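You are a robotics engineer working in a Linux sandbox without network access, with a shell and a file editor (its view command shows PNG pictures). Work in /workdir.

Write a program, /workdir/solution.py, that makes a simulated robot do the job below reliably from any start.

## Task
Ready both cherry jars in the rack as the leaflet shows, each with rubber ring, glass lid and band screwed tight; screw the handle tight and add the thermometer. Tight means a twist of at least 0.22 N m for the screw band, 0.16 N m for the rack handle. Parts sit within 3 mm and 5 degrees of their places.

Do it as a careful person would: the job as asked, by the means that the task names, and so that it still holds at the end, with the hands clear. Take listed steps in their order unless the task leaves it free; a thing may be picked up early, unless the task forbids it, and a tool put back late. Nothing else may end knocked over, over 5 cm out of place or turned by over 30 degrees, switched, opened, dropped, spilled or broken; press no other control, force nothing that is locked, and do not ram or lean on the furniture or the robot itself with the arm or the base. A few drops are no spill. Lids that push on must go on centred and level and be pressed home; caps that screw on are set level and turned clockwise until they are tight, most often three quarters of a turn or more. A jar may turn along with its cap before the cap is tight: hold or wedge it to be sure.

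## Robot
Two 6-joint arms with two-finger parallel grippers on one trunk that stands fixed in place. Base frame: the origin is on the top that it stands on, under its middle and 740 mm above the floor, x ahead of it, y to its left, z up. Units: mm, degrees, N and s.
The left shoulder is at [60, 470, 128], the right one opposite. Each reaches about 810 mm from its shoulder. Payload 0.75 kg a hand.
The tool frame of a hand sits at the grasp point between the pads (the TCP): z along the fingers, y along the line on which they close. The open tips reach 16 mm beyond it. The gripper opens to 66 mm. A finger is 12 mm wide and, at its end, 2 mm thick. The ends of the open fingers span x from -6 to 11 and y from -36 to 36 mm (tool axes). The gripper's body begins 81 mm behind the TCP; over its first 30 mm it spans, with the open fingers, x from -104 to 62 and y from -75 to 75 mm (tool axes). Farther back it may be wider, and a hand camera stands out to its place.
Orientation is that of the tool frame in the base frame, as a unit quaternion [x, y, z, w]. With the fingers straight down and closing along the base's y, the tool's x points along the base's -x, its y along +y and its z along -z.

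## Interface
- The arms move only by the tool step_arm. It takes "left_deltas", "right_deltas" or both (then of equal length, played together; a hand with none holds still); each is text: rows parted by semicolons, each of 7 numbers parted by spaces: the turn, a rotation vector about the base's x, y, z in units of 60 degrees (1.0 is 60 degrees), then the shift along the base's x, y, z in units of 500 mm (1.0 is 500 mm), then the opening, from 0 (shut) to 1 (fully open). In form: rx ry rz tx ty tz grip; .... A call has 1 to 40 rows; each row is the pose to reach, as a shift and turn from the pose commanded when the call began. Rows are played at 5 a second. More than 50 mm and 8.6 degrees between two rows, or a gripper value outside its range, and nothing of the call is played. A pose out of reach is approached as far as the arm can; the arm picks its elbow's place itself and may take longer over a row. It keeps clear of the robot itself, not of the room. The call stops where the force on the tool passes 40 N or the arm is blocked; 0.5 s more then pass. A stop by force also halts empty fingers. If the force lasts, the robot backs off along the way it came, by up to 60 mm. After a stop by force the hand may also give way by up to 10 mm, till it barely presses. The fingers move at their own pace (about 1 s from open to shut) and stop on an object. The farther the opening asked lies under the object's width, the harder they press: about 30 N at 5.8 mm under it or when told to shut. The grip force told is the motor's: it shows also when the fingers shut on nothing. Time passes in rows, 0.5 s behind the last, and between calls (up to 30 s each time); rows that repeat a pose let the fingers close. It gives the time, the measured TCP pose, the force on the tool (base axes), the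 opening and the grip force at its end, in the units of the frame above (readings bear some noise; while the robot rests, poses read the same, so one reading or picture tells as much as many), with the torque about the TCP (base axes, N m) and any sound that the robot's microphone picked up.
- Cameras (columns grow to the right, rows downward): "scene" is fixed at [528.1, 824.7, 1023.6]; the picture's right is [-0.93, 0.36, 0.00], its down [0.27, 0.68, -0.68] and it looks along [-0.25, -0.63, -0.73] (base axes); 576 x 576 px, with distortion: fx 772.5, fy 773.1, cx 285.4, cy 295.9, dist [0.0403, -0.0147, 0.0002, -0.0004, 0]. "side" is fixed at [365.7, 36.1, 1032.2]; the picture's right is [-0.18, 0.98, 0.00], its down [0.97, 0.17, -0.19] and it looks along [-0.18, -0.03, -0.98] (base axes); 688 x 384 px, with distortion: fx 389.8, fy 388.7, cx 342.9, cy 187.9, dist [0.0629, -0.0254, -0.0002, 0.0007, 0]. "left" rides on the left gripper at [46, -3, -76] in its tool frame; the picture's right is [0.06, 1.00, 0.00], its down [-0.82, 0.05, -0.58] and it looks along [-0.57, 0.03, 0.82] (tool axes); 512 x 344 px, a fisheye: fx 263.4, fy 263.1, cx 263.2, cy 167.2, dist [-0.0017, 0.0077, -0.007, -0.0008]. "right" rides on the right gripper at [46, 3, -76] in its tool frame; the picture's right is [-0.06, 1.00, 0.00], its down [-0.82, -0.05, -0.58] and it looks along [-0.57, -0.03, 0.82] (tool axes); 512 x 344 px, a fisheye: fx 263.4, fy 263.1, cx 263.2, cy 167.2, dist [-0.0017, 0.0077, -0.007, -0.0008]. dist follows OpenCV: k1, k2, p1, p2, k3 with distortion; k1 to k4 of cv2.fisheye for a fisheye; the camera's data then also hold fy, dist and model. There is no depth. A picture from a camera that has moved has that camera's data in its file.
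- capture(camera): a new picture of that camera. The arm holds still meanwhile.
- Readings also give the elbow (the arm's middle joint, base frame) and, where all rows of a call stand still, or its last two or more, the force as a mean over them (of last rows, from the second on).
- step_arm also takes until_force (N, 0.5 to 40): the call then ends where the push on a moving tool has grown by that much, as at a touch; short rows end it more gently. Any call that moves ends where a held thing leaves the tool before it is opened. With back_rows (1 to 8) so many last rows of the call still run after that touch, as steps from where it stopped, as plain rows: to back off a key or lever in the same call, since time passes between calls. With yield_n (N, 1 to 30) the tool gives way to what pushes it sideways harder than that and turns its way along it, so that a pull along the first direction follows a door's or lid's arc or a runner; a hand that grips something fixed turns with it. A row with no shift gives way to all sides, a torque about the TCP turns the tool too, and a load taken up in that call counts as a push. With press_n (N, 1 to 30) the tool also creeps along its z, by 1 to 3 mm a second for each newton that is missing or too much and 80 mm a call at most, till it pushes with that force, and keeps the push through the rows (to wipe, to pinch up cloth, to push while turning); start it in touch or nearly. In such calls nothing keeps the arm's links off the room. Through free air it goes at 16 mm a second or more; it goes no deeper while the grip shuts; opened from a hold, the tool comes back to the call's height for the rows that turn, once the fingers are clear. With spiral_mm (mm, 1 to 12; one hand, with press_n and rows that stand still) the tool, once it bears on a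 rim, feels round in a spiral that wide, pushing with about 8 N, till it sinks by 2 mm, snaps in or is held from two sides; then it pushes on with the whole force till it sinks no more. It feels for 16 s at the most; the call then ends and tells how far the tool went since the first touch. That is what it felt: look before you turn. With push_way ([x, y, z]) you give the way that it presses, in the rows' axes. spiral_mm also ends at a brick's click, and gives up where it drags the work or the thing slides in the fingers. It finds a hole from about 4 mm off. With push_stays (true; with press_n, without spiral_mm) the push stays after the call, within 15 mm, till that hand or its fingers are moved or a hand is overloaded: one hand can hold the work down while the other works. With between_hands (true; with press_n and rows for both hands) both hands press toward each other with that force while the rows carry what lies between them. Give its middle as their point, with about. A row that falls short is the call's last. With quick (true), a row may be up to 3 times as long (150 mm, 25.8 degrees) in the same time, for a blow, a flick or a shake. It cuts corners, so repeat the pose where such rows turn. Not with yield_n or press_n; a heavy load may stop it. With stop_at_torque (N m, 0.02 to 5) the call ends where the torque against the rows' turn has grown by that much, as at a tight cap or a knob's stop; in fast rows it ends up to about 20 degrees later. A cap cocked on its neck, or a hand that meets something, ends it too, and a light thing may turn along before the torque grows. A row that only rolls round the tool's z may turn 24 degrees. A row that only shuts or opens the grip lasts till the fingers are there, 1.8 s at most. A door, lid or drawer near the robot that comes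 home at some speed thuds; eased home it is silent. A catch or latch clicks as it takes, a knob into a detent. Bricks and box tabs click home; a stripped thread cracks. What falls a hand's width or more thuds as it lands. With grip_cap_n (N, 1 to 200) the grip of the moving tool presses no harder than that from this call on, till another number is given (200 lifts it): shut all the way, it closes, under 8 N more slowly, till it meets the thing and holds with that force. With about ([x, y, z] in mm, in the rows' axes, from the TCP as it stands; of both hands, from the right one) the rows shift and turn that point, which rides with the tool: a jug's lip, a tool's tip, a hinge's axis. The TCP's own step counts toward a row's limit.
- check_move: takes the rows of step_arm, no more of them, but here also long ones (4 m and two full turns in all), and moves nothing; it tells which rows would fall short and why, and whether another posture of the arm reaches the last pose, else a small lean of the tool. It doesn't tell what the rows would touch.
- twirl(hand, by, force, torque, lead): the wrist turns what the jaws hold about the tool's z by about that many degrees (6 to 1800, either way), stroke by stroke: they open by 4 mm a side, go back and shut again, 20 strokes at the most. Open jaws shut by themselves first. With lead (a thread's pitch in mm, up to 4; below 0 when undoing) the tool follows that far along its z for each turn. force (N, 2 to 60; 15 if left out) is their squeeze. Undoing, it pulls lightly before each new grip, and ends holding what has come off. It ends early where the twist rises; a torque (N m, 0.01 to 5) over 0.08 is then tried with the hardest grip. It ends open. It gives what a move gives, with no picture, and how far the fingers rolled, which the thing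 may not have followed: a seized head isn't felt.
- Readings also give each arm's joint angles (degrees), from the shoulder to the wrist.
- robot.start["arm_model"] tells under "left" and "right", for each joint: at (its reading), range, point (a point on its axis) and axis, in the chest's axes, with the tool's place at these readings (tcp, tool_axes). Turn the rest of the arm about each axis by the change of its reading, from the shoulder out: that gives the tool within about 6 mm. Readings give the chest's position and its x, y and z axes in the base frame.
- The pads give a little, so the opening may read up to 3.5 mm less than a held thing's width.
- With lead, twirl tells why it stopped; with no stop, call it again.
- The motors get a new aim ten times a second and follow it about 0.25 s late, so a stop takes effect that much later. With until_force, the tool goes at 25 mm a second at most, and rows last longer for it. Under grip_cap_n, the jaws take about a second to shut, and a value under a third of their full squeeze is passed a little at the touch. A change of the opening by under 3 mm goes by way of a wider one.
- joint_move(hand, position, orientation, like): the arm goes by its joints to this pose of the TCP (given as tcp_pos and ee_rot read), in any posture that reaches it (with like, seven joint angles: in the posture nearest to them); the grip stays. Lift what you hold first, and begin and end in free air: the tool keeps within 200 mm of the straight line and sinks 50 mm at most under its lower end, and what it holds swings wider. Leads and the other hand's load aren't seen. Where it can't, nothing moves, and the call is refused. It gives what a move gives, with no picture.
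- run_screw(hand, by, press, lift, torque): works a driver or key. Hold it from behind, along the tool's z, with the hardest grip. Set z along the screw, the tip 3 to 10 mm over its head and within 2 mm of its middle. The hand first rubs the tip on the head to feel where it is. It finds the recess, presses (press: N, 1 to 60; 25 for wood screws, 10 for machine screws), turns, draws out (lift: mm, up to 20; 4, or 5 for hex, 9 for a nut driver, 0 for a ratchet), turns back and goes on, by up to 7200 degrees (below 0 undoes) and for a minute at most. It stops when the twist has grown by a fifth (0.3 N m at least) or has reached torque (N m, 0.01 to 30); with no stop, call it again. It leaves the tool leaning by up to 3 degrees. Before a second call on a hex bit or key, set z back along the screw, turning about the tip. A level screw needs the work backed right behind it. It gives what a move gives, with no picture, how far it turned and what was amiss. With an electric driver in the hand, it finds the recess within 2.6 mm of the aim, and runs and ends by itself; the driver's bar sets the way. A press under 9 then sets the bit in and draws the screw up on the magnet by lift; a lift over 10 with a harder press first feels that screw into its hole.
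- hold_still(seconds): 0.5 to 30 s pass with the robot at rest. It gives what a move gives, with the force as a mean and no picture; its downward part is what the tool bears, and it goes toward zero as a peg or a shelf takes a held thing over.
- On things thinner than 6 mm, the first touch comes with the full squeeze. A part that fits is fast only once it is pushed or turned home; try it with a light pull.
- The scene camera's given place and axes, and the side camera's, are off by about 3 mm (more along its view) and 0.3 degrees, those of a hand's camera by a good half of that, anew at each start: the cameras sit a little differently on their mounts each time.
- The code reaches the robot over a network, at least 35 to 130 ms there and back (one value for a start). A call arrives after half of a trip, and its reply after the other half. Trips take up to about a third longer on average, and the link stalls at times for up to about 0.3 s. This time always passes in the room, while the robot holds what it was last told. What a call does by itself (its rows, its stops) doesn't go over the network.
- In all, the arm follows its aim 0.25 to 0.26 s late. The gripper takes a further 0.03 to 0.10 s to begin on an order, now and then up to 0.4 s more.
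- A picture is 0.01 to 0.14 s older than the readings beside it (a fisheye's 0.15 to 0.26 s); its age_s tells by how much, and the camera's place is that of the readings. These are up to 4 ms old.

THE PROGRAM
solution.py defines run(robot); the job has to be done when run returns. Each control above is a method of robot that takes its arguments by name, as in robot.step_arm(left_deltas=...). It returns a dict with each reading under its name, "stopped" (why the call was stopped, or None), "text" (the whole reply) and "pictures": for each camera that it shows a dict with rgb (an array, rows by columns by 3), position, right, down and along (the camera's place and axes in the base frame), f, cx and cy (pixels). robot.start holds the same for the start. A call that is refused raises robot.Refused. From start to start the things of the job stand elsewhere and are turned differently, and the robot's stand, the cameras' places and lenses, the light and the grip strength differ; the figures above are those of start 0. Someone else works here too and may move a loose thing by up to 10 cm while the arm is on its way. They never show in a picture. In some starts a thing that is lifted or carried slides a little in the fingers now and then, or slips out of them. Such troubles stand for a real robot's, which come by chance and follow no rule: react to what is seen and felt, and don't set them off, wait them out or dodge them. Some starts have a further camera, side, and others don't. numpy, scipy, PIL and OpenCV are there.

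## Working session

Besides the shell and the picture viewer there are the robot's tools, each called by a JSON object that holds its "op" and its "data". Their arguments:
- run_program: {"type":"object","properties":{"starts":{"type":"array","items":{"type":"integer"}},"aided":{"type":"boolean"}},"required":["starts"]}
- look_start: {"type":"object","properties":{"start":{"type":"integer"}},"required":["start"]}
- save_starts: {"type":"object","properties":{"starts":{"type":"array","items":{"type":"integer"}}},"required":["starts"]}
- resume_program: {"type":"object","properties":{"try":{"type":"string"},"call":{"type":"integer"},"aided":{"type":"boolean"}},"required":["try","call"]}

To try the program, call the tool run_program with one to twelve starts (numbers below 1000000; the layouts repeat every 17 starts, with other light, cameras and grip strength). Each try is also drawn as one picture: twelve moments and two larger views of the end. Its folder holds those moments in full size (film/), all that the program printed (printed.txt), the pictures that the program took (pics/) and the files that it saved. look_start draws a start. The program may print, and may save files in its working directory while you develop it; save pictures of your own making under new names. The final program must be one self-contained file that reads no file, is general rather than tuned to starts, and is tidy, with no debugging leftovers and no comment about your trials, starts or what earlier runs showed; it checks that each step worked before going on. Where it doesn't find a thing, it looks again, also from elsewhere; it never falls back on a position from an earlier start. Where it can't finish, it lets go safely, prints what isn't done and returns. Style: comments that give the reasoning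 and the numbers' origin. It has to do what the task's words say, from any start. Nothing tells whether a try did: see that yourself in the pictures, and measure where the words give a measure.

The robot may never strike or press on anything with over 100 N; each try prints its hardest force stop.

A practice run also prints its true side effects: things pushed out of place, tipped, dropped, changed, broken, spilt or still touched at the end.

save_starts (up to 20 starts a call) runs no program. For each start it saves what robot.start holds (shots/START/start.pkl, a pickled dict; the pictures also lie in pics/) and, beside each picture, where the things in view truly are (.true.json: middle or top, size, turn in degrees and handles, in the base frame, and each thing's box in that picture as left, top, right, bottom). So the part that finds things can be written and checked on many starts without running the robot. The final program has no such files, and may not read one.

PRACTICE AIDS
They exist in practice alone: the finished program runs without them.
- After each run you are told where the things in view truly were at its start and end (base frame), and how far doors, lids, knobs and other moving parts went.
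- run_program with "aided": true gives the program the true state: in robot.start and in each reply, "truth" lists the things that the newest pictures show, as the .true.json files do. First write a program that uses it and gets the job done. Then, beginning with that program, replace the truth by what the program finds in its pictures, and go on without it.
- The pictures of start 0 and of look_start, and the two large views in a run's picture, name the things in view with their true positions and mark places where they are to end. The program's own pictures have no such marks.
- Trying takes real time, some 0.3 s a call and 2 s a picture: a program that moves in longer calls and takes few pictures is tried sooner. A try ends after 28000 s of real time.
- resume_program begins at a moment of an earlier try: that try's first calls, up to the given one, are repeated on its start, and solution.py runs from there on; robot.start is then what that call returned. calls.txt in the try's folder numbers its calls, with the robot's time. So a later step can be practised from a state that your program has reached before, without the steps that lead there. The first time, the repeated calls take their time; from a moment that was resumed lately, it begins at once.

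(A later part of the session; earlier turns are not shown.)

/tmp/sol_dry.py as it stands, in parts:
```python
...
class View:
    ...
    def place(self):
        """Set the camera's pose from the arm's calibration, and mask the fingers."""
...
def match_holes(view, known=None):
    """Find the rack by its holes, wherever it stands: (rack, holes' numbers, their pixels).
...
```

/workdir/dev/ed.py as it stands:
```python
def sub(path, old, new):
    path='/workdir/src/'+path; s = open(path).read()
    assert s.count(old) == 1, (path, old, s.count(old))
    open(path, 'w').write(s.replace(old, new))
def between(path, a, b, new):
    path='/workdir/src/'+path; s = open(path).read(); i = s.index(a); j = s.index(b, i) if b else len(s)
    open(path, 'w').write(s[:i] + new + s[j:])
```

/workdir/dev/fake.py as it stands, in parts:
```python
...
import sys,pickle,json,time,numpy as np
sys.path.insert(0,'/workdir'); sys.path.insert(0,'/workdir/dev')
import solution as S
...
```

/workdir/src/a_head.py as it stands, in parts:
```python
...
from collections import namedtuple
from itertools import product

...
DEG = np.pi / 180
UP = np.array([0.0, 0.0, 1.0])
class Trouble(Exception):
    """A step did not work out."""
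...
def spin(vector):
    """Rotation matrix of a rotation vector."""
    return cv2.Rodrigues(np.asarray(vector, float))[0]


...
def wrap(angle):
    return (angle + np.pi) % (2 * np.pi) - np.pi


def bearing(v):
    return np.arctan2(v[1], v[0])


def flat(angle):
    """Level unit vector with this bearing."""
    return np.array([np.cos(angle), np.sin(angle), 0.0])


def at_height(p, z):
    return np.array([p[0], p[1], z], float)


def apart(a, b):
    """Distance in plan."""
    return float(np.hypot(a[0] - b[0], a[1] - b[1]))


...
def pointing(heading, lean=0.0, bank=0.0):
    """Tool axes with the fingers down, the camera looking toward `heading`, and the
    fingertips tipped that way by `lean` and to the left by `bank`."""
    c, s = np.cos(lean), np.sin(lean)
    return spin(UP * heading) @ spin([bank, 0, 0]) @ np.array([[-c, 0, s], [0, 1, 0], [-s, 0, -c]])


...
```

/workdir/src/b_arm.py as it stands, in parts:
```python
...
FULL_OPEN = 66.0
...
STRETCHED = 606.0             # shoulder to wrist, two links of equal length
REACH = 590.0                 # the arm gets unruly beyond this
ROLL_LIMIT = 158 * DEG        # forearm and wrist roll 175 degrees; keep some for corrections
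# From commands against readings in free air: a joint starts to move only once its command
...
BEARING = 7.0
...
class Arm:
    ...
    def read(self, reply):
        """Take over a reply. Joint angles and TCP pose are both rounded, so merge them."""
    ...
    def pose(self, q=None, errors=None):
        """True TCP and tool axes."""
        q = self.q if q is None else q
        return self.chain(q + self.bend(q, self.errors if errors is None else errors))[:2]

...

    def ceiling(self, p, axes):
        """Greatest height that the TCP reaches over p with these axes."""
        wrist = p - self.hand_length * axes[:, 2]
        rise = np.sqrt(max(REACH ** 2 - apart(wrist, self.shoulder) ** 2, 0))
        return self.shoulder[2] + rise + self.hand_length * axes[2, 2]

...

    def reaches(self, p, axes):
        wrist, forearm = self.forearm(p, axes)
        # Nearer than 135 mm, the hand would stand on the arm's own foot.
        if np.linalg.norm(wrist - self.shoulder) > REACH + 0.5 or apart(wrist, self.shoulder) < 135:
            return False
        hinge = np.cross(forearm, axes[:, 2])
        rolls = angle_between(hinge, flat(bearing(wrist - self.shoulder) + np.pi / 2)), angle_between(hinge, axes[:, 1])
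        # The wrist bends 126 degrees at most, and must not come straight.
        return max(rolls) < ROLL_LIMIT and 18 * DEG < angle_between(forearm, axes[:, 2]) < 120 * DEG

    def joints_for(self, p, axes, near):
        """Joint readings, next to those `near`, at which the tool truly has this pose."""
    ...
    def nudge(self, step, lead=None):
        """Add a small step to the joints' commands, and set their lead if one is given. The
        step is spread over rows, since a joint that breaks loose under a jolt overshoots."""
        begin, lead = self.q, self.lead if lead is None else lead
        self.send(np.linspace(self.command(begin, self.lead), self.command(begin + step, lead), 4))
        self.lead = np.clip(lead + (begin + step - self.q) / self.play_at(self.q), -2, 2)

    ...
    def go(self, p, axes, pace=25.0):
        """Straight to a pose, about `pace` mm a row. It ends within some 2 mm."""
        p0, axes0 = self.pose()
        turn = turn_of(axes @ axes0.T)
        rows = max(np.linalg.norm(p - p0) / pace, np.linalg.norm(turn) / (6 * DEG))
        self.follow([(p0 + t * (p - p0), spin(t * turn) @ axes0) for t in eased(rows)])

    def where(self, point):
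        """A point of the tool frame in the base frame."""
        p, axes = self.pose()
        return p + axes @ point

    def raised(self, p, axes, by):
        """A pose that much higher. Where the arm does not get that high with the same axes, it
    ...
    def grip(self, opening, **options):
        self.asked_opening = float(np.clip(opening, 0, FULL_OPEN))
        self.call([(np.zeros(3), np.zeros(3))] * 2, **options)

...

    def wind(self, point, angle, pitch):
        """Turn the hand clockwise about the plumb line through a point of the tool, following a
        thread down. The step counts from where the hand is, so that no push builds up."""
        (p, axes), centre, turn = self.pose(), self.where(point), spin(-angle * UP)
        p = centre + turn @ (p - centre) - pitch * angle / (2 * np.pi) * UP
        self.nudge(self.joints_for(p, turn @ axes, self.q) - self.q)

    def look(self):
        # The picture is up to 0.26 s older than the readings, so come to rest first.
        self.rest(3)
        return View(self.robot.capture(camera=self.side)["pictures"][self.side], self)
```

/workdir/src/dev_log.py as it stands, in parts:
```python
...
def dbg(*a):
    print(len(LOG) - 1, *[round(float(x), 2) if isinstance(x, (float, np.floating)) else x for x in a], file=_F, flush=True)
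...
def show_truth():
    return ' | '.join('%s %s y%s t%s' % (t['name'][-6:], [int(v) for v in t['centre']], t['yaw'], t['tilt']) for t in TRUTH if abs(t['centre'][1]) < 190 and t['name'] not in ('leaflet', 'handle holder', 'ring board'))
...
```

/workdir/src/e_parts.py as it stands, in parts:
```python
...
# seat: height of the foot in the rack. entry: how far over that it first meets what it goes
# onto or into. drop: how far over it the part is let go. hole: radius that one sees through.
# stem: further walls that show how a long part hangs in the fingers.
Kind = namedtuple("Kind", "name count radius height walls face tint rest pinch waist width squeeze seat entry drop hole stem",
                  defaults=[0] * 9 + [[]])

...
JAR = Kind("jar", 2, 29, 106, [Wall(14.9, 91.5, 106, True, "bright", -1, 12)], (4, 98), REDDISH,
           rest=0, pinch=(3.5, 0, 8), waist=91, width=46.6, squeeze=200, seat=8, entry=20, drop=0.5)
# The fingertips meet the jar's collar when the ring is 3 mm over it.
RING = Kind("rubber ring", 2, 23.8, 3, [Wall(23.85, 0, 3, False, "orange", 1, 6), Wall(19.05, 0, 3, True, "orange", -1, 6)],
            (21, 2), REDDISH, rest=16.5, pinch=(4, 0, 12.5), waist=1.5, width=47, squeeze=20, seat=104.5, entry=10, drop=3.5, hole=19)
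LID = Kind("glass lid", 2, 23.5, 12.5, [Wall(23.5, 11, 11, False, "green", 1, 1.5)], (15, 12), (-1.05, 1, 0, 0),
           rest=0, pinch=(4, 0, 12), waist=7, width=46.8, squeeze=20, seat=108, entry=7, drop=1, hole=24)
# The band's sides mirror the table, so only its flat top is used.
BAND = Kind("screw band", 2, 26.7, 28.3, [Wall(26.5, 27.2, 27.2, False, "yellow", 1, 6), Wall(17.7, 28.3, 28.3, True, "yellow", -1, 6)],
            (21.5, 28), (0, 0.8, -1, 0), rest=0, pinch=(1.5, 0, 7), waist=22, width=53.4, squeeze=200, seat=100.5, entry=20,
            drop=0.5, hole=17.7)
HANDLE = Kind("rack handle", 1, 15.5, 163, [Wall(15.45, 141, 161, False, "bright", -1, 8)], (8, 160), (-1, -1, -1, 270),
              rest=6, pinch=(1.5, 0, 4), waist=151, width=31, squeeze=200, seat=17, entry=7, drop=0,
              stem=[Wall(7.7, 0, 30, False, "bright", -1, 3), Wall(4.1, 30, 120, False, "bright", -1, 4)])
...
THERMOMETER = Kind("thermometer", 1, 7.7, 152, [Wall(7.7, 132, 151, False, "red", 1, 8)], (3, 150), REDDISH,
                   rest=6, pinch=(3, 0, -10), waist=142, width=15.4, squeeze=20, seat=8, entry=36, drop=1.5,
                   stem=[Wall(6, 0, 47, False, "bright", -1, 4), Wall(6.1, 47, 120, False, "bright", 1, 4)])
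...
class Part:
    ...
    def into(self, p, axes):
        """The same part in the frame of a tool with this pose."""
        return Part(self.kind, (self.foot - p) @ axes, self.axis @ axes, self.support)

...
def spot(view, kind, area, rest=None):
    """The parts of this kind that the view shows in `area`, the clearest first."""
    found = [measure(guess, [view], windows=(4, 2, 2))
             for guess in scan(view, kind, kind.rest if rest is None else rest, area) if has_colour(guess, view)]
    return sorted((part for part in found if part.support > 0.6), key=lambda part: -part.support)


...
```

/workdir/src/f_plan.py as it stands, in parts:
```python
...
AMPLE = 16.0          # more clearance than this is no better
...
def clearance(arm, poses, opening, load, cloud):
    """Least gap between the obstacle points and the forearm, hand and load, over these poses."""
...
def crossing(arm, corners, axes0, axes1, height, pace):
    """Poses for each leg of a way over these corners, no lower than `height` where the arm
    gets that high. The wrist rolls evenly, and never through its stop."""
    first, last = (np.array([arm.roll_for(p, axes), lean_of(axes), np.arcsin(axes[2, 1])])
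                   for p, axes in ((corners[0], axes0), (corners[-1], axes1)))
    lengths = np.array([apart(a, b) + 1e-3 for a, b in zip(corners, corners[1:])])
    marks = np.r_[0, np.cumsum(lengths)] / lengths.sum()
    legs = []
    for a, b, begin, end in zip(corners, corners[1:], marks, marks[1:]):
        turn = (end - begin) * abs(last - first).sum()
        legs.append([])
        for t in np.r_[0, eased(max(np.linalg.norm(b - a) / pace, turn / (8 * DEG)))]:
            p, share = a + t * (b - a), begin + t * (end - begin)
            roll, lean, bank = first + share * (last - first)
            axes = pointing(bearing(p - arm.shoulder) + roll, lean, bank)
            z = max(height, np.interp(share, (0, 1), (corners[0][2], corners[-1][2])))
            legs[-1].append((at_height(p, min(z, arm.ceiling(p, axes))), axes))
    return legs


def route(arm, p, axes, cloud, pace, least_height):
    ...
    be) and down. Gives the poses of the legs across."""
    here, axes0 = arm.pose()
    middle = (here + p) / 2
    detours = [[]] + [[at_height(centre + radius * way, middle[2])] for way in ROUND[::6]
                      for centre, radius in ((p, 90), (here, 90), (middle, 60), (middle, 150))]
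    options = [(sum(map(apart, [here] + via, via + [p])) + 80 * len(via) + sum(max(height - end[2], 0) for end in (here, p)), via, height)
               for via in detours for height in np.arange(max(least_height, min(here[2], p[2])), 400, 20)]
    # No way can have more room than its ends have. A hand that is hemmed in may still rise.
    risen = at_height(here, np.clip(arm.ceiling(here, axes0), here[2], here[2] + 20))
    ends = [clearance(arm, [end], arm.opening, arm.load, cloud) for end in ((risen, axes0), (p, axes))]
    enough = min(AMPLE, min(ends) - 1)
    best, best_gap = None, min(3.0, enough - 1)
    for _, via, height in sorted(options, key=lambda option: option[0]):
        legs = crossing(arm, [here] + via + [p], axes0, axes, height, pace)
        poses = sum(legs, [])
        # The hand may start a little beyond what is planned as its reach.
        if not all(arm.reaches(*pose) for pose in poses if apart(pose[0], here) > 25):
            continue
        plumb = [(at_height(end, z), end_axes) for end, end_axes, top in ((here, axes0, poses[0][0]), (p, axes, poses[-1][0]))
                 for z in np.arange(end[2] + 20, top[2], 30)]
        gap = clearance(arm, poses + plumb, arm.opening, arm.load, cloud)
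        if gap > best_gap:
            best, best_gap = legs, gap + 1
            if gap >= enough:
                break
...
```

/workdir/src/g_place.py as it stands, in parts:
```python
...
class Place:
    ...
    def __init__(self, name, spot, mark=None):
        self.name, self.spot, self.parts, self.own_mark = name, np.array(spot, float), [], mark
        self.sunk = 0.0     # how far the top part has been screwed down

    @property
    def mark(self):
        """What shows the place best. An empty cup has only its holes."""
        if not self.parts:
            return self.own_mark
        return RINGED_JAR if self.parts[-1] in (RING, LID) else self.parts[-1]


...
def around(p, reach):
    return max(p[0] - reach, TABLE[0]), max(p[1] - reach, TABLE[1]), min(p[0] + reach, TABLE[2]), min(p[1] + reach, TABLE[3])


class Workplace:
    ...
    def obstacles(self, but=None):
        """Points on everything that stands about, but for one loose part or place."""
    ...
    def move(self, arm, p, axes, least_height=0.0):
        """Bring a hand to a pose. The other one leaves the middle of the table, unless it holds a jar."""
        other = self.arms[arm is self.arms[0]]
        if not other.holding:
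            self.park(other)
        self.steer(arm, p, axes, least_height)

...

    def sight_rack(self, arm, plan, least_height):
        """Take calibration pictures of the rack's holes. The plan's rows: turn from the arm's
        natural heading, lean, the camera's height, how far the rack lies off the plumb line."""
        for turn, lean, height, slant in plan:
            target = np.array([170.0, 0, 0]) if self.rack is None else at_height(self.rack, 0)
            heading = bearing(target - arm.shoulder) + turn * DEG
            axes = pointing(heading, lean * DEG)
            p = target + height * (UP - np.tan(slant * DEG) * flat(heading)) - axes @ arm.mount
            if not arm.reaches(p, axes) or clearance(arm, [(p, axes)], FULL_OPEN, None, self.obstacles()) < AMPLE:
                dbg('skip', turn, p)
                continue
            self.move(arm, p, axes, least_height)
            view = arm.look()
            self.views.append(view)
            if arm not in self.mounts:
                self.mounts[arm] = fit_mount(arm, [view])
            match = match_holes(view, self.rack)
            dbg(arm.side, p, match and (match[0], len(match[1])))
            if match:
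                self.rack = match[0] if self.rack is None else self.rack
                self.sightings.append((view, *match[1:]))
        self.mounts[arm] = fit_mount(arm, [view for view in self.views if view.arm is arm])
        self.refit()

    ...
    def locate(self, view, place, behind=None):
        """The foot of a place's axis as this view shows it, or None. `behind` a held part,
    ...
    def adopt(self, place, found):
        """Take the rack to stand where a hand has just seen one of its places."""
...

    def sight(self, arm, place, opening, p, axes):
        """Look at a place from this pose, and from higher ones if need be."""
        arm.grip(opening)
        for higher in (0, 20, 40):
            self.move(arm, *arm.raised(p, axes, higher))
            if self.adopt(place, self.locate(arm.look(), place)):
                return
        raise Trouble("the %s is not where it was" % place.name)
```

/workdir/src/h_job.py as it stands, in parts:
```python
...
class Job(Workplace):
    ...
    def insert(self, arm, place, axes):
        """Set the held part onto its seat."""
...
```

```bash
cd /workdir && grep -H TROUBLE runs/*/dev.txt | grep -v 'not where it was\|within reach\|missed the thermo' | cut -c1-110; ls runs | tr '\n' ' '
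```

```text
runs/015_start0/dev.txt:280 TROUBLE the right arm finds no free way r rack [141, 35, 22] y78.0 t0 | erries [12
runs/015_start0/dev.txt:282 TROUBLE the right arm finds no free way r rack [141, 35, 22] y78.0 t0 | erries [12
runs/015_start0/dev.txt:284 TROUBLE the right arm finds no free way r rack [141, 35, 22] y78.0 t0 | erries [12
runs/015_start0/dev.txt:286 TROUBLE the right arm finds no free way r rack [141, 35, 22] y78.0 t0 | erries [12
runs/015_start0/dev.txt:288 TROUBLE the right arm finds no free way r rack [141, 35, 22] y78.0 t0 | erries [12
runs/015_start0/dev.txt:290 TROUBLE the right arm finds no free way r rack [141, 35, 22] y78.0 t0 | erries [12
runs/015_start0/dev.txt:292 TROUBLE the right arm finds no free way r rack [141, 35, 22] y78.0 t0 | erries [12
runs/015_start0/dev.txt:294 TROUBLE the right arm finds no free way r rack [141, 35, 22] y78.0 t0 | erries [12
runs/015_start10/dev.txt:244 TROUBLE a pose is out of the left arm's reach r rack [157, -40, 22] y-75.0 t0 | e
runs/015_start10/dev.txt:249 TROUBLE a pose is out of the left arm's reach r rack [157, -40, 22] y-75.0 t0 | e
runs/015_start10/dev.txt:254 TROUBLE a pose is out of the left arm's reach r rack [157, -40, 22] y-75.0 t0 | e
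runs/015_start10/dev.txt:259 TROUBLE a pose is out of the left arm's reach r rack [157, -40, 22] y-75.0 t0 | e
runs/015_start10/dev.txt:264 TROUBLE a pose is out of the left arm's reach r rack [157, -40, 22] y-75.0 t0 | e
runs/015_start10/dev.txt:269 TROUBLE a pose is out of the left arm's reach r rack [157, -40, 22] y-75.0 t0 | e
runs/015_start10/dev.txt:274 TROUBLE a pose is out of the left arm's reach r rack [157, -40, 22] y-75.0 t0 | e
runs/015_start10/dev.txt:279 TROUBLE a pose is out of the left arm's reach r rack [157, -40, 22] y-75.0 t0 | e
runs/015_start11/dev.txt:98 TROUBLE the jar has been moved r rack [171, 46, 22] y89.0 t0 | erries [64, -140, 5
runs/015_start11/dev.txt:226 TROUBLE the jar does not go into its place r rack [171, 46, 22] y89.0 t0 | erries
runs/015_start11/dev.txt:228 TROUBLE the right arm finds no free way r rack [171, 46, 22] y89.0 t0 | erries [1
runs/015_start11/dev.txt:230 TROUBLE the right arm finds no free way r rack [171, 46, 22] y89.0 t0 | erries [1
runs/015_start11/dev.txt:232 TROUBLE the right arm finds no free way r rack [171, 46, 22] y89.0 t0 | erries [1
runs/015_start11/dev.txt:234 TROUBLE the right arm finds no free way r rack [171, 46, 22] y89.0 t0 | erries [1
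runs/015_start11/dev.txt:236 TROUBLE the right arm finds no free way r rack [171, 46, 22] y89.0 t0 | erries [1
runs/015_start11/dev.txt:238 TROUBLE the right arm finds no free way r rack [171, 46, 22] y89.0 t0 | erries [1
runs/015_start13/dev.txt:242 TROUBLE a pose is out of the right arm's reach r rack [190, 110, 22] y71.0 t0 | e
runs/015_start13/dev.txt:247 TROUBLE a pose is out of the right arm's reach r rack [190, 110, 22] y71.0 t0 | e
runs/015_start13/dev.txt:252 TROUBLE a pose is out of the right arm's reach r rack [190, 110, 22] y71.0 t0 | e
runs/015_start13/dev.txt:257 TROUBLE a pose is out of the right arm's reach r rack [190, 110, 22] y71.0 t0 | e
runs/015_start13/dev.txt:262 TROUBLE a pose is out of the right arm's reach r rack [190, 110, 22] y71.0 t0 | e
runs/015_start13/dev.txt:267 TROUBLE a pose is out of the right arm's reach r rack [190, 110, 22] y71.0 t0 | e
runs/015_start13/dev.txt:272 TROUBLE a pose is out of the right arm's reach r rack [190, 110, 22] y71.0 t0 | e
runs/015_start13/dev.txt:277 TROUBLE a pose is out of the right arm's reach r rack [190, 110, 22] y71.0 t0 | e
runs/015_start14/dev.txt:281 TROUBLE a pose is out of the right arm's reach r rack [211, 11, 22] y60.0 t0 | er
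runs/015_start14/dev.txt:286 TROUBLE a pose is out of the right arm's reach r rack [211, 11, 22] y60.0 t0 | er
runs/015_start14/dev.txt:291 TROUBLE a pose is out of the right arm's reach r rack [211, 11, 22] y60.0 t0 | er
runs/015_start14/dev.txt:296 TROUBLE a pose is out of the right arm's reach r rack [211, 11, 22] y60.0 t0 | er
runs/015_start14/dev.txt:301 TROUBLE a pose is out of the right arm's reach r rack [211, 11, 22] y60.0 t0 | er
runs/015_start14/dev.txt:306 TROUBLE a pose is out of the right arm's reach r rack [211, 11, 22] y60.0 t0 | er
runs/015_start14/dev.txt:311 TROUBLE a pose is out of the right arm's reach r rack [211, 11, 22] y60.0 t0 | er
runs/015_start14/dev.txt:316 TROUBLE a pose is out of the right arm's reach r rack [211, 11, 22] y60.0 t0 | er
runs/015_start15/dev.txt:391 TROUBLE the rubber ring does not go into its place r rack [179, -45, 22] y61.0 t0
runs/015_start15/dev.txt:495 TROUBLE the rubber ring does not go into its place r rack [179, -45, 22] y61.0 t0
runs/015_start15/dev.txt:585 TROUBLE the rubber ring does not go into its place r rack [179, -44, 22] y61.0 t0
runs/015_start15/dev.txt:681 TROUBLE the rubber ring does not go into its place r rack [179, -44, 22] y61.0 t0
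runs/015_start15/dev.txt:784 TROUBLE the rubber ring does not go into its place r rack [179, -44, 22] y61.0 t0
runs/015_start15/dev.txt:885 TROUBLE the rubber ring does not go into its place r rack [179, -44, 22] y61.0 t0
runs/015_start15/dev.txt:984 TROUBLE the rubber ring does not go into its place r rack [179, -44, 22] y61.0 t0
runs/015_start15/dev.txt:1075 TROUBLE the rubber ring does not go into its place r rack [179, -44, 22] y61.0 t
runs/015_start16/dev.txt:257 TROUBLE a pose is out of the right arm's reach r rack [137, 45, 22] y95.0 t0 | er
runs/015_start16/dev.txt:262 TROUBLE a pose is out of the right arm's reach r rack [137, 45, 22] y95.0 t0 | er
runs/015_start16/dev.txt:267 TROUBLE a pose is out of the right arm's reach r rack [137, 45, 22] y95.0 t0 | er
runs/015_start16/dev.txt:272 TROUBLE a pose is out of the right arm's reach r rack [137, 45, 22] y95.0 t0 | er
runs/015_start16/dev.txt:277 TROUBLE a pose is out of the right arm's reach r rack [137, 45, 22] y95.0 t0 | er
runs/015_start16/dev.txt:282 TROUBLE a pose is out of the right arm's reach r rack [137, 45, 22] y95.0 t0 | er
runs/015_start16/dev.txt:287 TROUBLE a pose is out of the right arm's reach r rack [137, 45, 22] y95.0 t0 | er
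runs/015_start16/dev.txt:292 TROUBLE a pose is out of the right arm's reach r rack [137, 45, 22] y95.0 t0 | er
runs/015_start2/dev.txt:406 TROUBLE the screw band has been moved r rack [186, -18, 22] y91.0 t0 | erries [188
runs/015_start2/dev.txt:1189 TROUBLE the left arm finds no free way r rack [184, -24, 22] y89.0 t0 | erries [1
runs/015_start2/dev.txt:1191 TROUBLE the left arm finds no free way r rack [184, -24, 22] y89.0 t0 | erries [1
runs/015_start2/dev.txt:1193 TROUBLE the left arm finds no free way r rack [184, -24, 22] y89.0 t0 | erries [1
runs/015_start2/dev.txt:1195 TROUBLE the left arm finds no free way r rack [184, -24, 22] y89.0 t0 | erries [1
runs/015_start2/dev.txt:1197 TROUBLE the left arm finds no free way r rack [184, -24, 22] y89.0 t0 | erries [1
runs/015_start2/dev.txt:1199 TROUBLE the left arm finds no free way r rack [184, -24, 22] y89.0 t0 | erries [1
runs/015_start2/dev.txt:1201 TROUBLE the left arm finds no free way r rack [184, -24, 22] y89.0 t0 | erries [1
runs/015_start2/dev.txt:1203 TROUBLE the left arm finds no free way r rack [184, -24, 22] y89.0 t0 | erries [1
runs/015_start4/dev.txt:830 TROUBLE the rack handle has been moved r rack [211, -16, 22] y75.0 t0 | erries [19
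runs/015_start4/dev.txt:1155 TROUBLE the left arm finds no free way r rack [210, -15, 22] y73.0 t0 | erries [1
runs/015_start4/dev.txt:1157 TROUBLE the left arm finds no free way r rack [210, -15, 22] y73.0 t0 | erries [1
runs/015_start4/dev.txt:1159 TROUBLE the left arm finds no free way r rack [210, -15, 22] y73.0 t0 | erries [1
runs/015_start4/dev.txt:1161 TROUBLE the left arm finds no free way r rack [210, -15, 22] y73.0 t0 | erries [1
runs/015_start4/dev.txt:1163 TROUBLE the left arm finds no free way r rack [210, -15, 22] y73.0 t0 | erries [1
runs/015_start4/dev.txt:1165 TROUBLE the left arm finds no free way r rack [210, -15, 22] y73.0 t0 | erries [1
runs/015_start4/dev.txt:1167 TROUBLE the left arm finds no free way r rack [210, -15, 22] y73.0 t0 | erries [1
runs/015_start4/dev.txt:1169 TROUBLE the left arm finds no free way r rack [210, -15, 22] y73.0 t0 | erries [1
runs/015_start5/dev.txt:289 TROUBLE the left arm finds no free way r rack [160, 4, 22] y-73.0 t0 | erries [140
runs/015_start5/dev.txt:291 TROUBLE the left arm finds no free way r rack [160, 4, 22] y-73.0 t0 | erries [140
runs/015_start5/dev.txt:293 TROUBLE the left arm finds no free way r rack [160, 4, 22] y-73.0 t0 | erries [140
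runs/015_start5/dev.txt:295 TROUBLE the left arm finds no free way r rack [160, 4, 22] y-73.0 t0 | erries [140
runs/015_start5/dev.txt:297 TROUBLE the left arm finds no free way r rack [160, 4, 22] y-73.0 t0 | erries [140
runs/015_start5/dev.txt:299 TROUBLE the left arm finds no free way r rack [160, 4, 22] y-73.0 t0 | erries [140
runs/015_start5/dev.txt:301 TROUBLE the left arm finds no free way r rack [160, 4, 22] y-73.0 t0 | erries [140
runs/015_start5/dev.txt:303 TROUBLE the left arm finds no free way r rack [160, 4, 22] y-73.0 t0 | erries [140
runs/015_start9/dev.txt:312 TROUBLE the right arm was stopped: stopped in row 10 (right hand): the held thing 
runs/015_start9/dev.txt:374 TROUBLE a pose is out of the right arm's reach r rack [171, -10, 22] y-82.0 t0 | e
runs/015_start9/dev.txt:379 TROUBLE a pose is out of the right arm's reach r rack [171, -10, 22] y-82.0 t0 | e
runs/015_start9/dev.txt:384 TROUBLE a pose is out of the right arm's reach r rack [171, -10, 22] y-82.0 t0 | e
runs/015_start9/dev.txt:389 TROUBLE a pose is out of the right arm's reach r rack [171, -10, 22] y-82.0 t0 | e
runs/015_start9/dev.txt:394 TROUBLE a pose is out of the right arm's reach r rack [171, -10, 22] y-82.0 t0 | e
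runs/015_start9/dev.txt:399 TROUBLE a pose is out of the right arm's reach r rack [171, -10, 22] y-82.0 t0 | e
runs/015_start9/dev.txt:404 TROUBLE a pose is out of the right arm's reach r rack [171, -10, 22] y-82.0 t0 | e
runs/019_start2/dev.txt:184 TROUBLE the rack handle has swung in the fingers r rack [186, -18, 22] y91.0 t0 | 
runs/019_start2/dev.txt:258 TROUBLE the rack handle has been moved r rack [186, -18, 22] y91.0 t0 | ss lid [32
runs/019_start2/dev.txt:271 TROUBLE the rack handle has been moved r rack [186, -18, 22] y91.0 t0 | ss lid [32
runs/019_start2/dev.txt:283 TROUBLE the rack handle has been moved r rack [186, -18, 22] y91.0 t0 | ss lid [32
runs/019_start2/dev.txt:294 TROUBLE the rack handle has been moved r rack [186, -18, 22] y91.0 t0 | ss lid [32
runs/019_start2/dev.txt:306 TROUBLE the rack handle has been moved r rack [186, -18, 22] y91.0 t0 | ss lid [32
runs/020_start13/dev.txt:146 TROUBLE the right arm was stopped: stopped in row 7 (right hand): the held thing 
runs/020_start13/dev.txt:347 TROUBLE the rubber ring has swung in the fingers r rack [190, 111, 22] y71.0 t0 |
runs/020_start15/dev.txt:156 TROUBLE the jar has been moved r rack [179, -45, 22] y61.0 t0 | ss lid [276, 123,
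runs/020_start2/dev.txt:386 TROUBLE the glass lid has swung in the fingers r rack [186, -18, 22] y91.0 t0 | er
runs/020_start2/dev.txt:1139 TROUBLE the left arm finds no free way r rack [178, -27, 22] y64.0 t0 | erries [1
runs/020_start7/dev.txt:331 TROUBLE the left arm was stopped: stopped in row 8 (left hand): the held thing lef
runs/020_start9/dev.txt:164 TROUBLE the jar has been moved r rack [171, -10, 22] y-82.0 t0 | erries [239, 180,
runs/020_start9/dev.txt:400 TROUBLE the screw band has been moved r rack [171, -10, 22] y-82.0 t0 | erries [16
002_start12 003_start0 004_start2 004_start3 004_start9 005_start2 005_start9 006_start2 007_start2 008_start3 009_start2 010_start2 011_start2 012_start0 012_start14 012_start16 012_start6 013_start14 013_start16 013_start6 014_start14 015_start0 015_start10 015_start11 015_start13 015_start14 015_start15 015_start16 015_start2 015_start4 015_start5 015_start7 015_start9 016_start2 017_start2 018_start2 019_start15 019_start2 020_start10 020_start13 020_start15 020_start2 020_start7 020_start9 
```

```bash
cd /workdir && grep -v '   lower' runs/015_start9/dev.txt | awk '$1>=290 && $1<=335' | cut -c1-260; echo; grep -v '   lower' runs/020_start13/dev.txt | awk '$1>=135 && $1<=150' | cut -c1-330;  echo; grep -v '   lower' runs/020_start7/dev.txt | awk '$1>=322 && $1<=335' | cut -c1-330; echo;  grep -v '   lower' runs/019_start2/dev.txt | awk '$1>=150 && $1<=260' | cut -c1-200
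```

```text
293 locate jar [-0.94 -1.88  0.54] 0.98 ('off', array([-2. ,  1.2,  0.5]), [8.0, 114.0], 'tilt', 0)
293 pick glass lid [   4.69 -222.53   -1.56] gap 65 heading -257
301 close [   5.66 -225.97   -2.16] 0.96 ('off', array([ 1.7, -1. , -1.9]), [0.0, 13.0], 'tilt', 0)
310 gripped 46.3 [-0.95  0.12  0.44]
312 TEXT stopped in row 10 (right hand): the held thing left the tool; the commanded pose is now the measured one ['stopped in row 10 (right hand): the held thing left the tool; the commanded pose is now the measured one']
312 TROUBLE the right arm was stopped: stopped in row 10 (right hand): the held thing left the tool; the commanded pose is now the measured one r rack [171, -10, 22] y-82.0 t0 | erries [162, 55, 61] y-98.0 t0 | r ring [179, -75, 106] y2.0 t0 | ss lid [6, -123,
328 ===== glass lid second cup right 79.25 0.0
331 locate jar [ 0.12 -0.14  0.44] 0.98 ('off', array([-1.9,  1. ,  0.4]), [8.0, 114.0], 'tilt', 0)
331 pick glass lid [   6.05 -121.33   -2.85] gap 14 heading 49

137 close [ 171.04 -178.29   -0.27] [-0.41 -0.2  -0.13] 1.0 ('off', array([-5. , -2.3, -0.3]), [0.0, 106.0], 'tilt', 0)
143 gripped 46.9 [-0.02 -0.63 -0.7 ] turn [-0.04  0.2   0.03]
146 TEXT stopped in row 7 (right hand): the held thing left the tool; the commanded pose is now the measured one ['stopped in row 7 (right hand): the held thing left the tool; the commanded pose is now the measured one']
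146 TROUBLE the right arm was stopped: stopped in row 7 (right hand): the held thing left the tool; the commanded pose is now the measured one r rack [190, 110, 22] y71.0 t0 | erries [211, 172, 61] y127.0 t0 | ss lid [328, 181, 6] y116.0 t0 | erries [195, -177, 53] y111.0 t0 | r ring [296, -167, 18] y82.0 t0 | handle [50, 189, 8

323 close [247.41 199.7    1.23] [-0.15 -0.11 -0.24] 1.0 ('off', array([2.4, 1.7, 1.5]), [0.0, 13.0], 'tilt', 0)
329 gripped 46.4 [ 0.72  0.02 -0.4 ] turn [-0.46  0.27  0.63]
331 TEXT stopped in row 8 (left hand): the held thing left the tool; the commanded pose is now the measured one ['stopped in row 8 (left hand): the held thing left the tool; the commanded pose is now the measured one']
331 TROUBLE the left arm was stopped: stopped in row 8 (left hand): the held thing left the tool; the commanded pose is now the measured one r rack [152, -67, 22] y84.0 t0 | erries [146, -131, 61] y49.0 t0 | r ring [159, -1, 106] y166.0 t0 | ss lid [146, -132, 114] y145.0 t0 | erries [159, 0, 61] y113.0 t0 | r ring [146, -132, 1

154 inserted rack handle [-0.    0.13  5.41] ([186.0, -15.0, 105.0], [23.0, 186.0], 1, 92.0)
157 in hand [ -6.63   0.97 152.62] [-7.59  0.25 -0.76] top [ 1.09 -0.06 -0.51] tilt 4.67 0.76 ('off', array([ 4. , -4.4, -0.2]), [38.0, 201.0], 'tilt', 1)
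181 inserted rack handle [ 0.4  -1.04  6.34] ([185.0, -13.0, 105.0], [22.0, 188.0], 4, 92.0)
184 in hand [-31.05   2.59 146.07] [-24.42   1.62  -6.54] top [ 4.43 -0.28 -2.3 ] tilt 10.74 0.77 ('off', array([  6.6, -13.7,   3.5]), [31.0, 197.0], 'tilt', 4)
184 TROUBLE the rack handle has swung in the fingers r rack [186, -18, 22] y91.0 t0 | ss lid [324, 61, 6] y115.0 t0 | ss lid [343, 183, 6] y65.0 t0 | w band [158, 179, 14] y86.0 t0 | handle [184, -9, 
252 ===== rack handle stud left -75.18 0.0
255 locate tube [-0.14  0.37  0.21] 0.94 None
255 locate stud [-0.32 -0.24  0.  ] 0.48
255 pick rack handle [ 40.43 234.42   4.81] heading -95
258 TROUBLE the rack handle has been moved r rack [186, -18, 22] y91.0 t0 | ss lid [324, 61, 6] y115.0 t0 | ss lid [343, 183, 6] y65.0 t0 | w band [158, 179, 14] y86.0 t0
```

```bash
cd /workdir && cat > /tmp/e1.py <<'E'
import sys; sys.path.insert(0,'/workdir/dev')
from ed import *
# ---- reach margin
sub('b_arm.py','''REACH = 590.0                 # the arm gets unruly beyond this
''','''REACH = 587.0                 # work is planned within this; the arm gets unruly 6 mm beyond it
SPARE = 6.0
''')
sub('b_arm.py','''    def ceiling(self, p, axes):''','''    def ceiling(self, p, axes, spare=0.0):''')
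sub('b_arm.py','max(REACH ** 2 - apart','max((REACH + spare) ** 2 - apart')
sub('b_arm.py','    def reaches(self, p, axes):','    def reaches(self, p, axes, spare=0.0):')
sub('b_arm.py','> REACH + 0.5 or apart(wrist, self.shoulder) < 135:','> REACH + spare + 0.5 or apart(wrist, self.shoulder) < 140 - spare:')
sub('b_arm.py','# Nearer than 135 mm','# Nearer than 140 mm')
sub('f_plan.py','min(z, arm.ceiling(p, axes))','min(z, arm.ceiling(p, axes, SPARE))')
sub('f_plan.py','np.clip(arm.ceiling(here, axes0), here[2]','np.clip(arm.ceiling(here, axes0, SPARE), here[2]')
sub('f_plan.py','all(arm.reaches(*pose) for pose in poses if apart','all(arm.reaches(*pose, SPARE) for pose in poses if apart')
# ---- winding with feedback
between('b_arm.py','    def wind(','    def look(','''    def wind(self, point, angle, goal):
        """Turn the hand clockwise about the plumb line through a point of the tool. Friction lets
        that point stray, so draw it halfway to `goal`, but not down while it bears on something."""
        (p, axes), centre, turn = self.pose(), self.where(point), spin(-angle * UP)
        pull = np.clip(0.5 * (goal - centre), (-1, -1, 0 if self.force[2] > BEARING else -1.5), 1)
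        self.nudge(self.joints_for(centre + pull + turn @ (p - centre), turn @ axes, self.q) - self.q)

''')
# ---- kinds
sub('e_parts.py','''# onto or into. drop: how far over it the part is let go. hole: radius that one sees through.
# stem: further walls that show how a long part hangs in the fingers.
Kind = namedtuple("Kind", "name count radius height walls face tint rest pinch waist width squeeze seat entry drop hole stem",
                  defaults=[0] * 9 + [[]])''','''# onto or into; home: how far over it it has surely gone in; drop: where it is let go.
# hole: radius that one sees through. stem: further walls that show how a long part hangs.
Kind = namedtuple("Kind", "name count radius height walls face tint rest pinch waist width squeeze seat entry home drop hole stem",
                  defaults=[0] * 10 + [[]])''')
sub('e_parts.py','seat=8, entry=20, drop=0.5)','seat=8, entry=20, home=7, drop=0.5)')
sub('e_parts.py','''squeeze=20, seat=104.5, entry=10, drop=3.5, hole=19)''','''squeeze=20,
            seat=104.5, entry=10, home=9.5, drop=3.5, hole=19)''')
sub('e_parts.py','seat=108, entry=7, drop=1,','seat=108, entry=7, home=5, drop=1,')
sub('e_parts.py','''# The band's sides mirror the table, so only its flat top is used.''','''# The band's sides mirror the table, so only its flat top is used. What has to be screwed is
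# pinched next to the wrist's axis, so that the heavy joints can rest while it turns.''')
sub('e_parts.py','''pinch=(1.5, 0, 7), waist=22, width=53.4, squeeze=200, seat=100.5, entry=20,
            drop=0.5, hole=17.7)''','''pinch=(0.5, 0, 7), waist=22, width=53.4, squeeze=200,
            seat=100.5, entry=20, home=7, drop=0.5, hole=17.7)''')
sub('e_parts.py','pinch=(1.5, 0, 4), waist=151, width=31, squeeze=200, seat=17, entry=7, drop=0,','pinch=(0.5, 0, 4), waist=151, width=31, squeeze=200, seat=17, entry=7, home=4, drop=0,')
sub('e_parts.py','width=15.4, squeeze=20, seat=8, entry=36, drop=1.5','width=13, squeeze=20, seat=8, entry=36, home=20, drop=1.5')

# ---- workplace
sub('g_place.py','''        self.sunk = 0.0     # how far the top part has been screwed down
''','''        self.sunk = 0.0     # how far the top part has been screwed down
''')
between('g_place.py','    def sight_rack(','            self.views.append(view)','''    def overlook(self, arm, turn, lean, height, slant, least_height):
        """A view of the whole rack, or None if the arm does not get there. In degrees: turn from the
        arm's natural heading, lean, how far the rack lies off the plumb line; the camera's height."""
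        target = np.array([170.0, 0, 0]) if self.rack is None else at_height(self.rack, 0)
        heading = bearing(target - arm.shoulder) + turn * DEG
        axes = pointing(heading, lean * DEG)
        p = target + height * (UP - np.tan(slant * DEG) * flat(heading)) - axes @ arm.mount
        if arm.reaches(p, axes) and clearance(arm, [(p, axes)], FULL_OPEN, None, self.obstacles()) > AMPLE:
            self.move(arm, p, axes, least_height)
            return arm.look()
        return None

    def sight_rack(self, arm, plan, least_height):
        """Take calibration pictures of the rack's holes from the plan's viewpoints."""
        for viewpoint in plan:
            view = self.overlook(arm, *viewpoint, least_height)
            if view is None:
                continue
''')
sub('g_place.py',"dbg(arm.side, p, match and","dbg(arm.side, viewpoint, match and")
between('g_place.py','    def sight(self','','''    def rack_in(self, view):
        """The rack as a view from above shows it, wherever it has been pushed, or None."""
        if not any(cup.parts for cup in self.cups):
            match = match_holes(view, self.rack)
            return match and match[0]
        places = [place for place in self.cups + [self.tube] if place.mark]
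        seen = [(place.spot, part.foot) for place in places
                for part in spot(view, place.mark, around(self.rack, 190), place.mark.seat - place.sunk)]
        dbg('rack_in', [(spot[:2], foot[:2]) for spot, foot in seen])
        # Any two marks at the right distance give the rack; the cups give it best.
        for (a, there_a), (b, there_b) in sorted(combinations(seen, 2), key=lambda pair: -apart(pair[0][0], pair[1][0])):
            turn = bearing(there_a - there_b) - bearing(a - b)
            if apart(a, b) > 0 and abs(apart(a, b) - apart(there_a, there_b)) < 4 and np.cos(turn - self.rack[2]) > 0.5:
                return at_height((there_a + there_b - spin(UP * turn) @ (a + b)) / 2, turn)
        return None

    def find_rack(self, arm):
        """Bring the rack's place and bearing up to date; False if no view shows it."""
        arm.grip(FULL_OPEN)
        for turn in (35, -35, 80, -80):
            view = self.overlook(arm, turn, -5, 320, 15, 0)
            rack = view and self.rack_in(view)
            if rack is not None:
                dbg('RACK', rack[:2], rack[2] / DEG, 'moved', rack[:2] - self.rack[:2], wrap(rack[2] - self.rack[2]) / DEG, show_truth()[:34])
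                self.rack = rack
                return True
        dbg('RACK not found')
        return False

    def sight(self, arm, place, opening, p, axes):
        """Look at a place from this pose, and from a higher one if need be."""
        arm.grip(opening)
        for higher in (0, 30):
            self.move(arm, *arm.raised(p, axes, higher))
            if self.adopt(place, self.locate(arm.look(), place)):
                return
        self.find_rack(arm)
        raise Trouble("the %s is not where it was" % place.name)
''') if False else None
s=open('/workdir/src/g_place.py').read(); i=s.index('    def sight(self, arm, place')
open('/workdir/src/g_place.py','w').write(s[:i]+'''    def rack_in(self, view):
        """The rack as a view from above shows it, wherever it has been pushed, or None."""
        if not any(cup.parts for cup in self.cups):
            match = match_holes(view, self.rack)
            return match and match[0]
        seen = [(place.spot, part.foot) for place in self.cups + [self.tube] if place.mark
                for part in spot(view, place.mark, around(self.rack, 190), place.mark.seat - place.sunk)]
        dbg('rack_in', [(spot[:2], foot[:2]) for spot, foot in seen])
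        # Any two marks at the right distance give the rack; the cups give it best.
        for (a, there_a), (b, there_b) in sorted(combinations(seen, 2), key=lambda pair: -apart(pair[0][0], pair[1][0])):
            turn = bearing(there_a - there_b) - bearing(a - b)
            if apart(a, b) > 0 and abs(apart(a, b) - apart(there_a, there_b)) < 4 and np.cos(turn - self.rack[2]) > 0.5:
                return at_height((there_a + there_b - spin(UP * turn) @ (a + b)) / 2, turn)
        return None

    def find_rack(self, arm):
        """Bring the rack's place and bearing up to date, from the first view that shows it."""
        arm.grip(FULL_OPEN)
        for turn in (35, -35, 80, -80):
            view = self.overlook(arm, turn, -5, 320, 15, 0)
            rack = view and self.rack_in(view)
            if rack is not None:
                dbg('RACK', rack[:2], rack[2] / DEG, 'moved', rack[:2] - self.rack[:2], wrap(rack[2] - self.rack[2]) / DEG, show_truth()[:34])
                self.rack = rack
                return
        dbg('RACK not found')

    def sight(self, arm, place, opening, p, axes):
        """Look at a place from this pose, and from a higher one if need be."""
        arm.grip(opening)
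        for higher in (0, 30):
            self.move(arm, *arm.raised(p, axes, higher))
            if self.adopt(place, self.locate(arm.look(), place)):
                return
        self.find_rack(arm)
        raise Trouble("the %s is not where it was" % place.name)
''')
sub('a_head.py','from itertools import product','from itertools import combinations, product')
E
python3 /tmp/e1.py && echo ok
```

```text
ok
```

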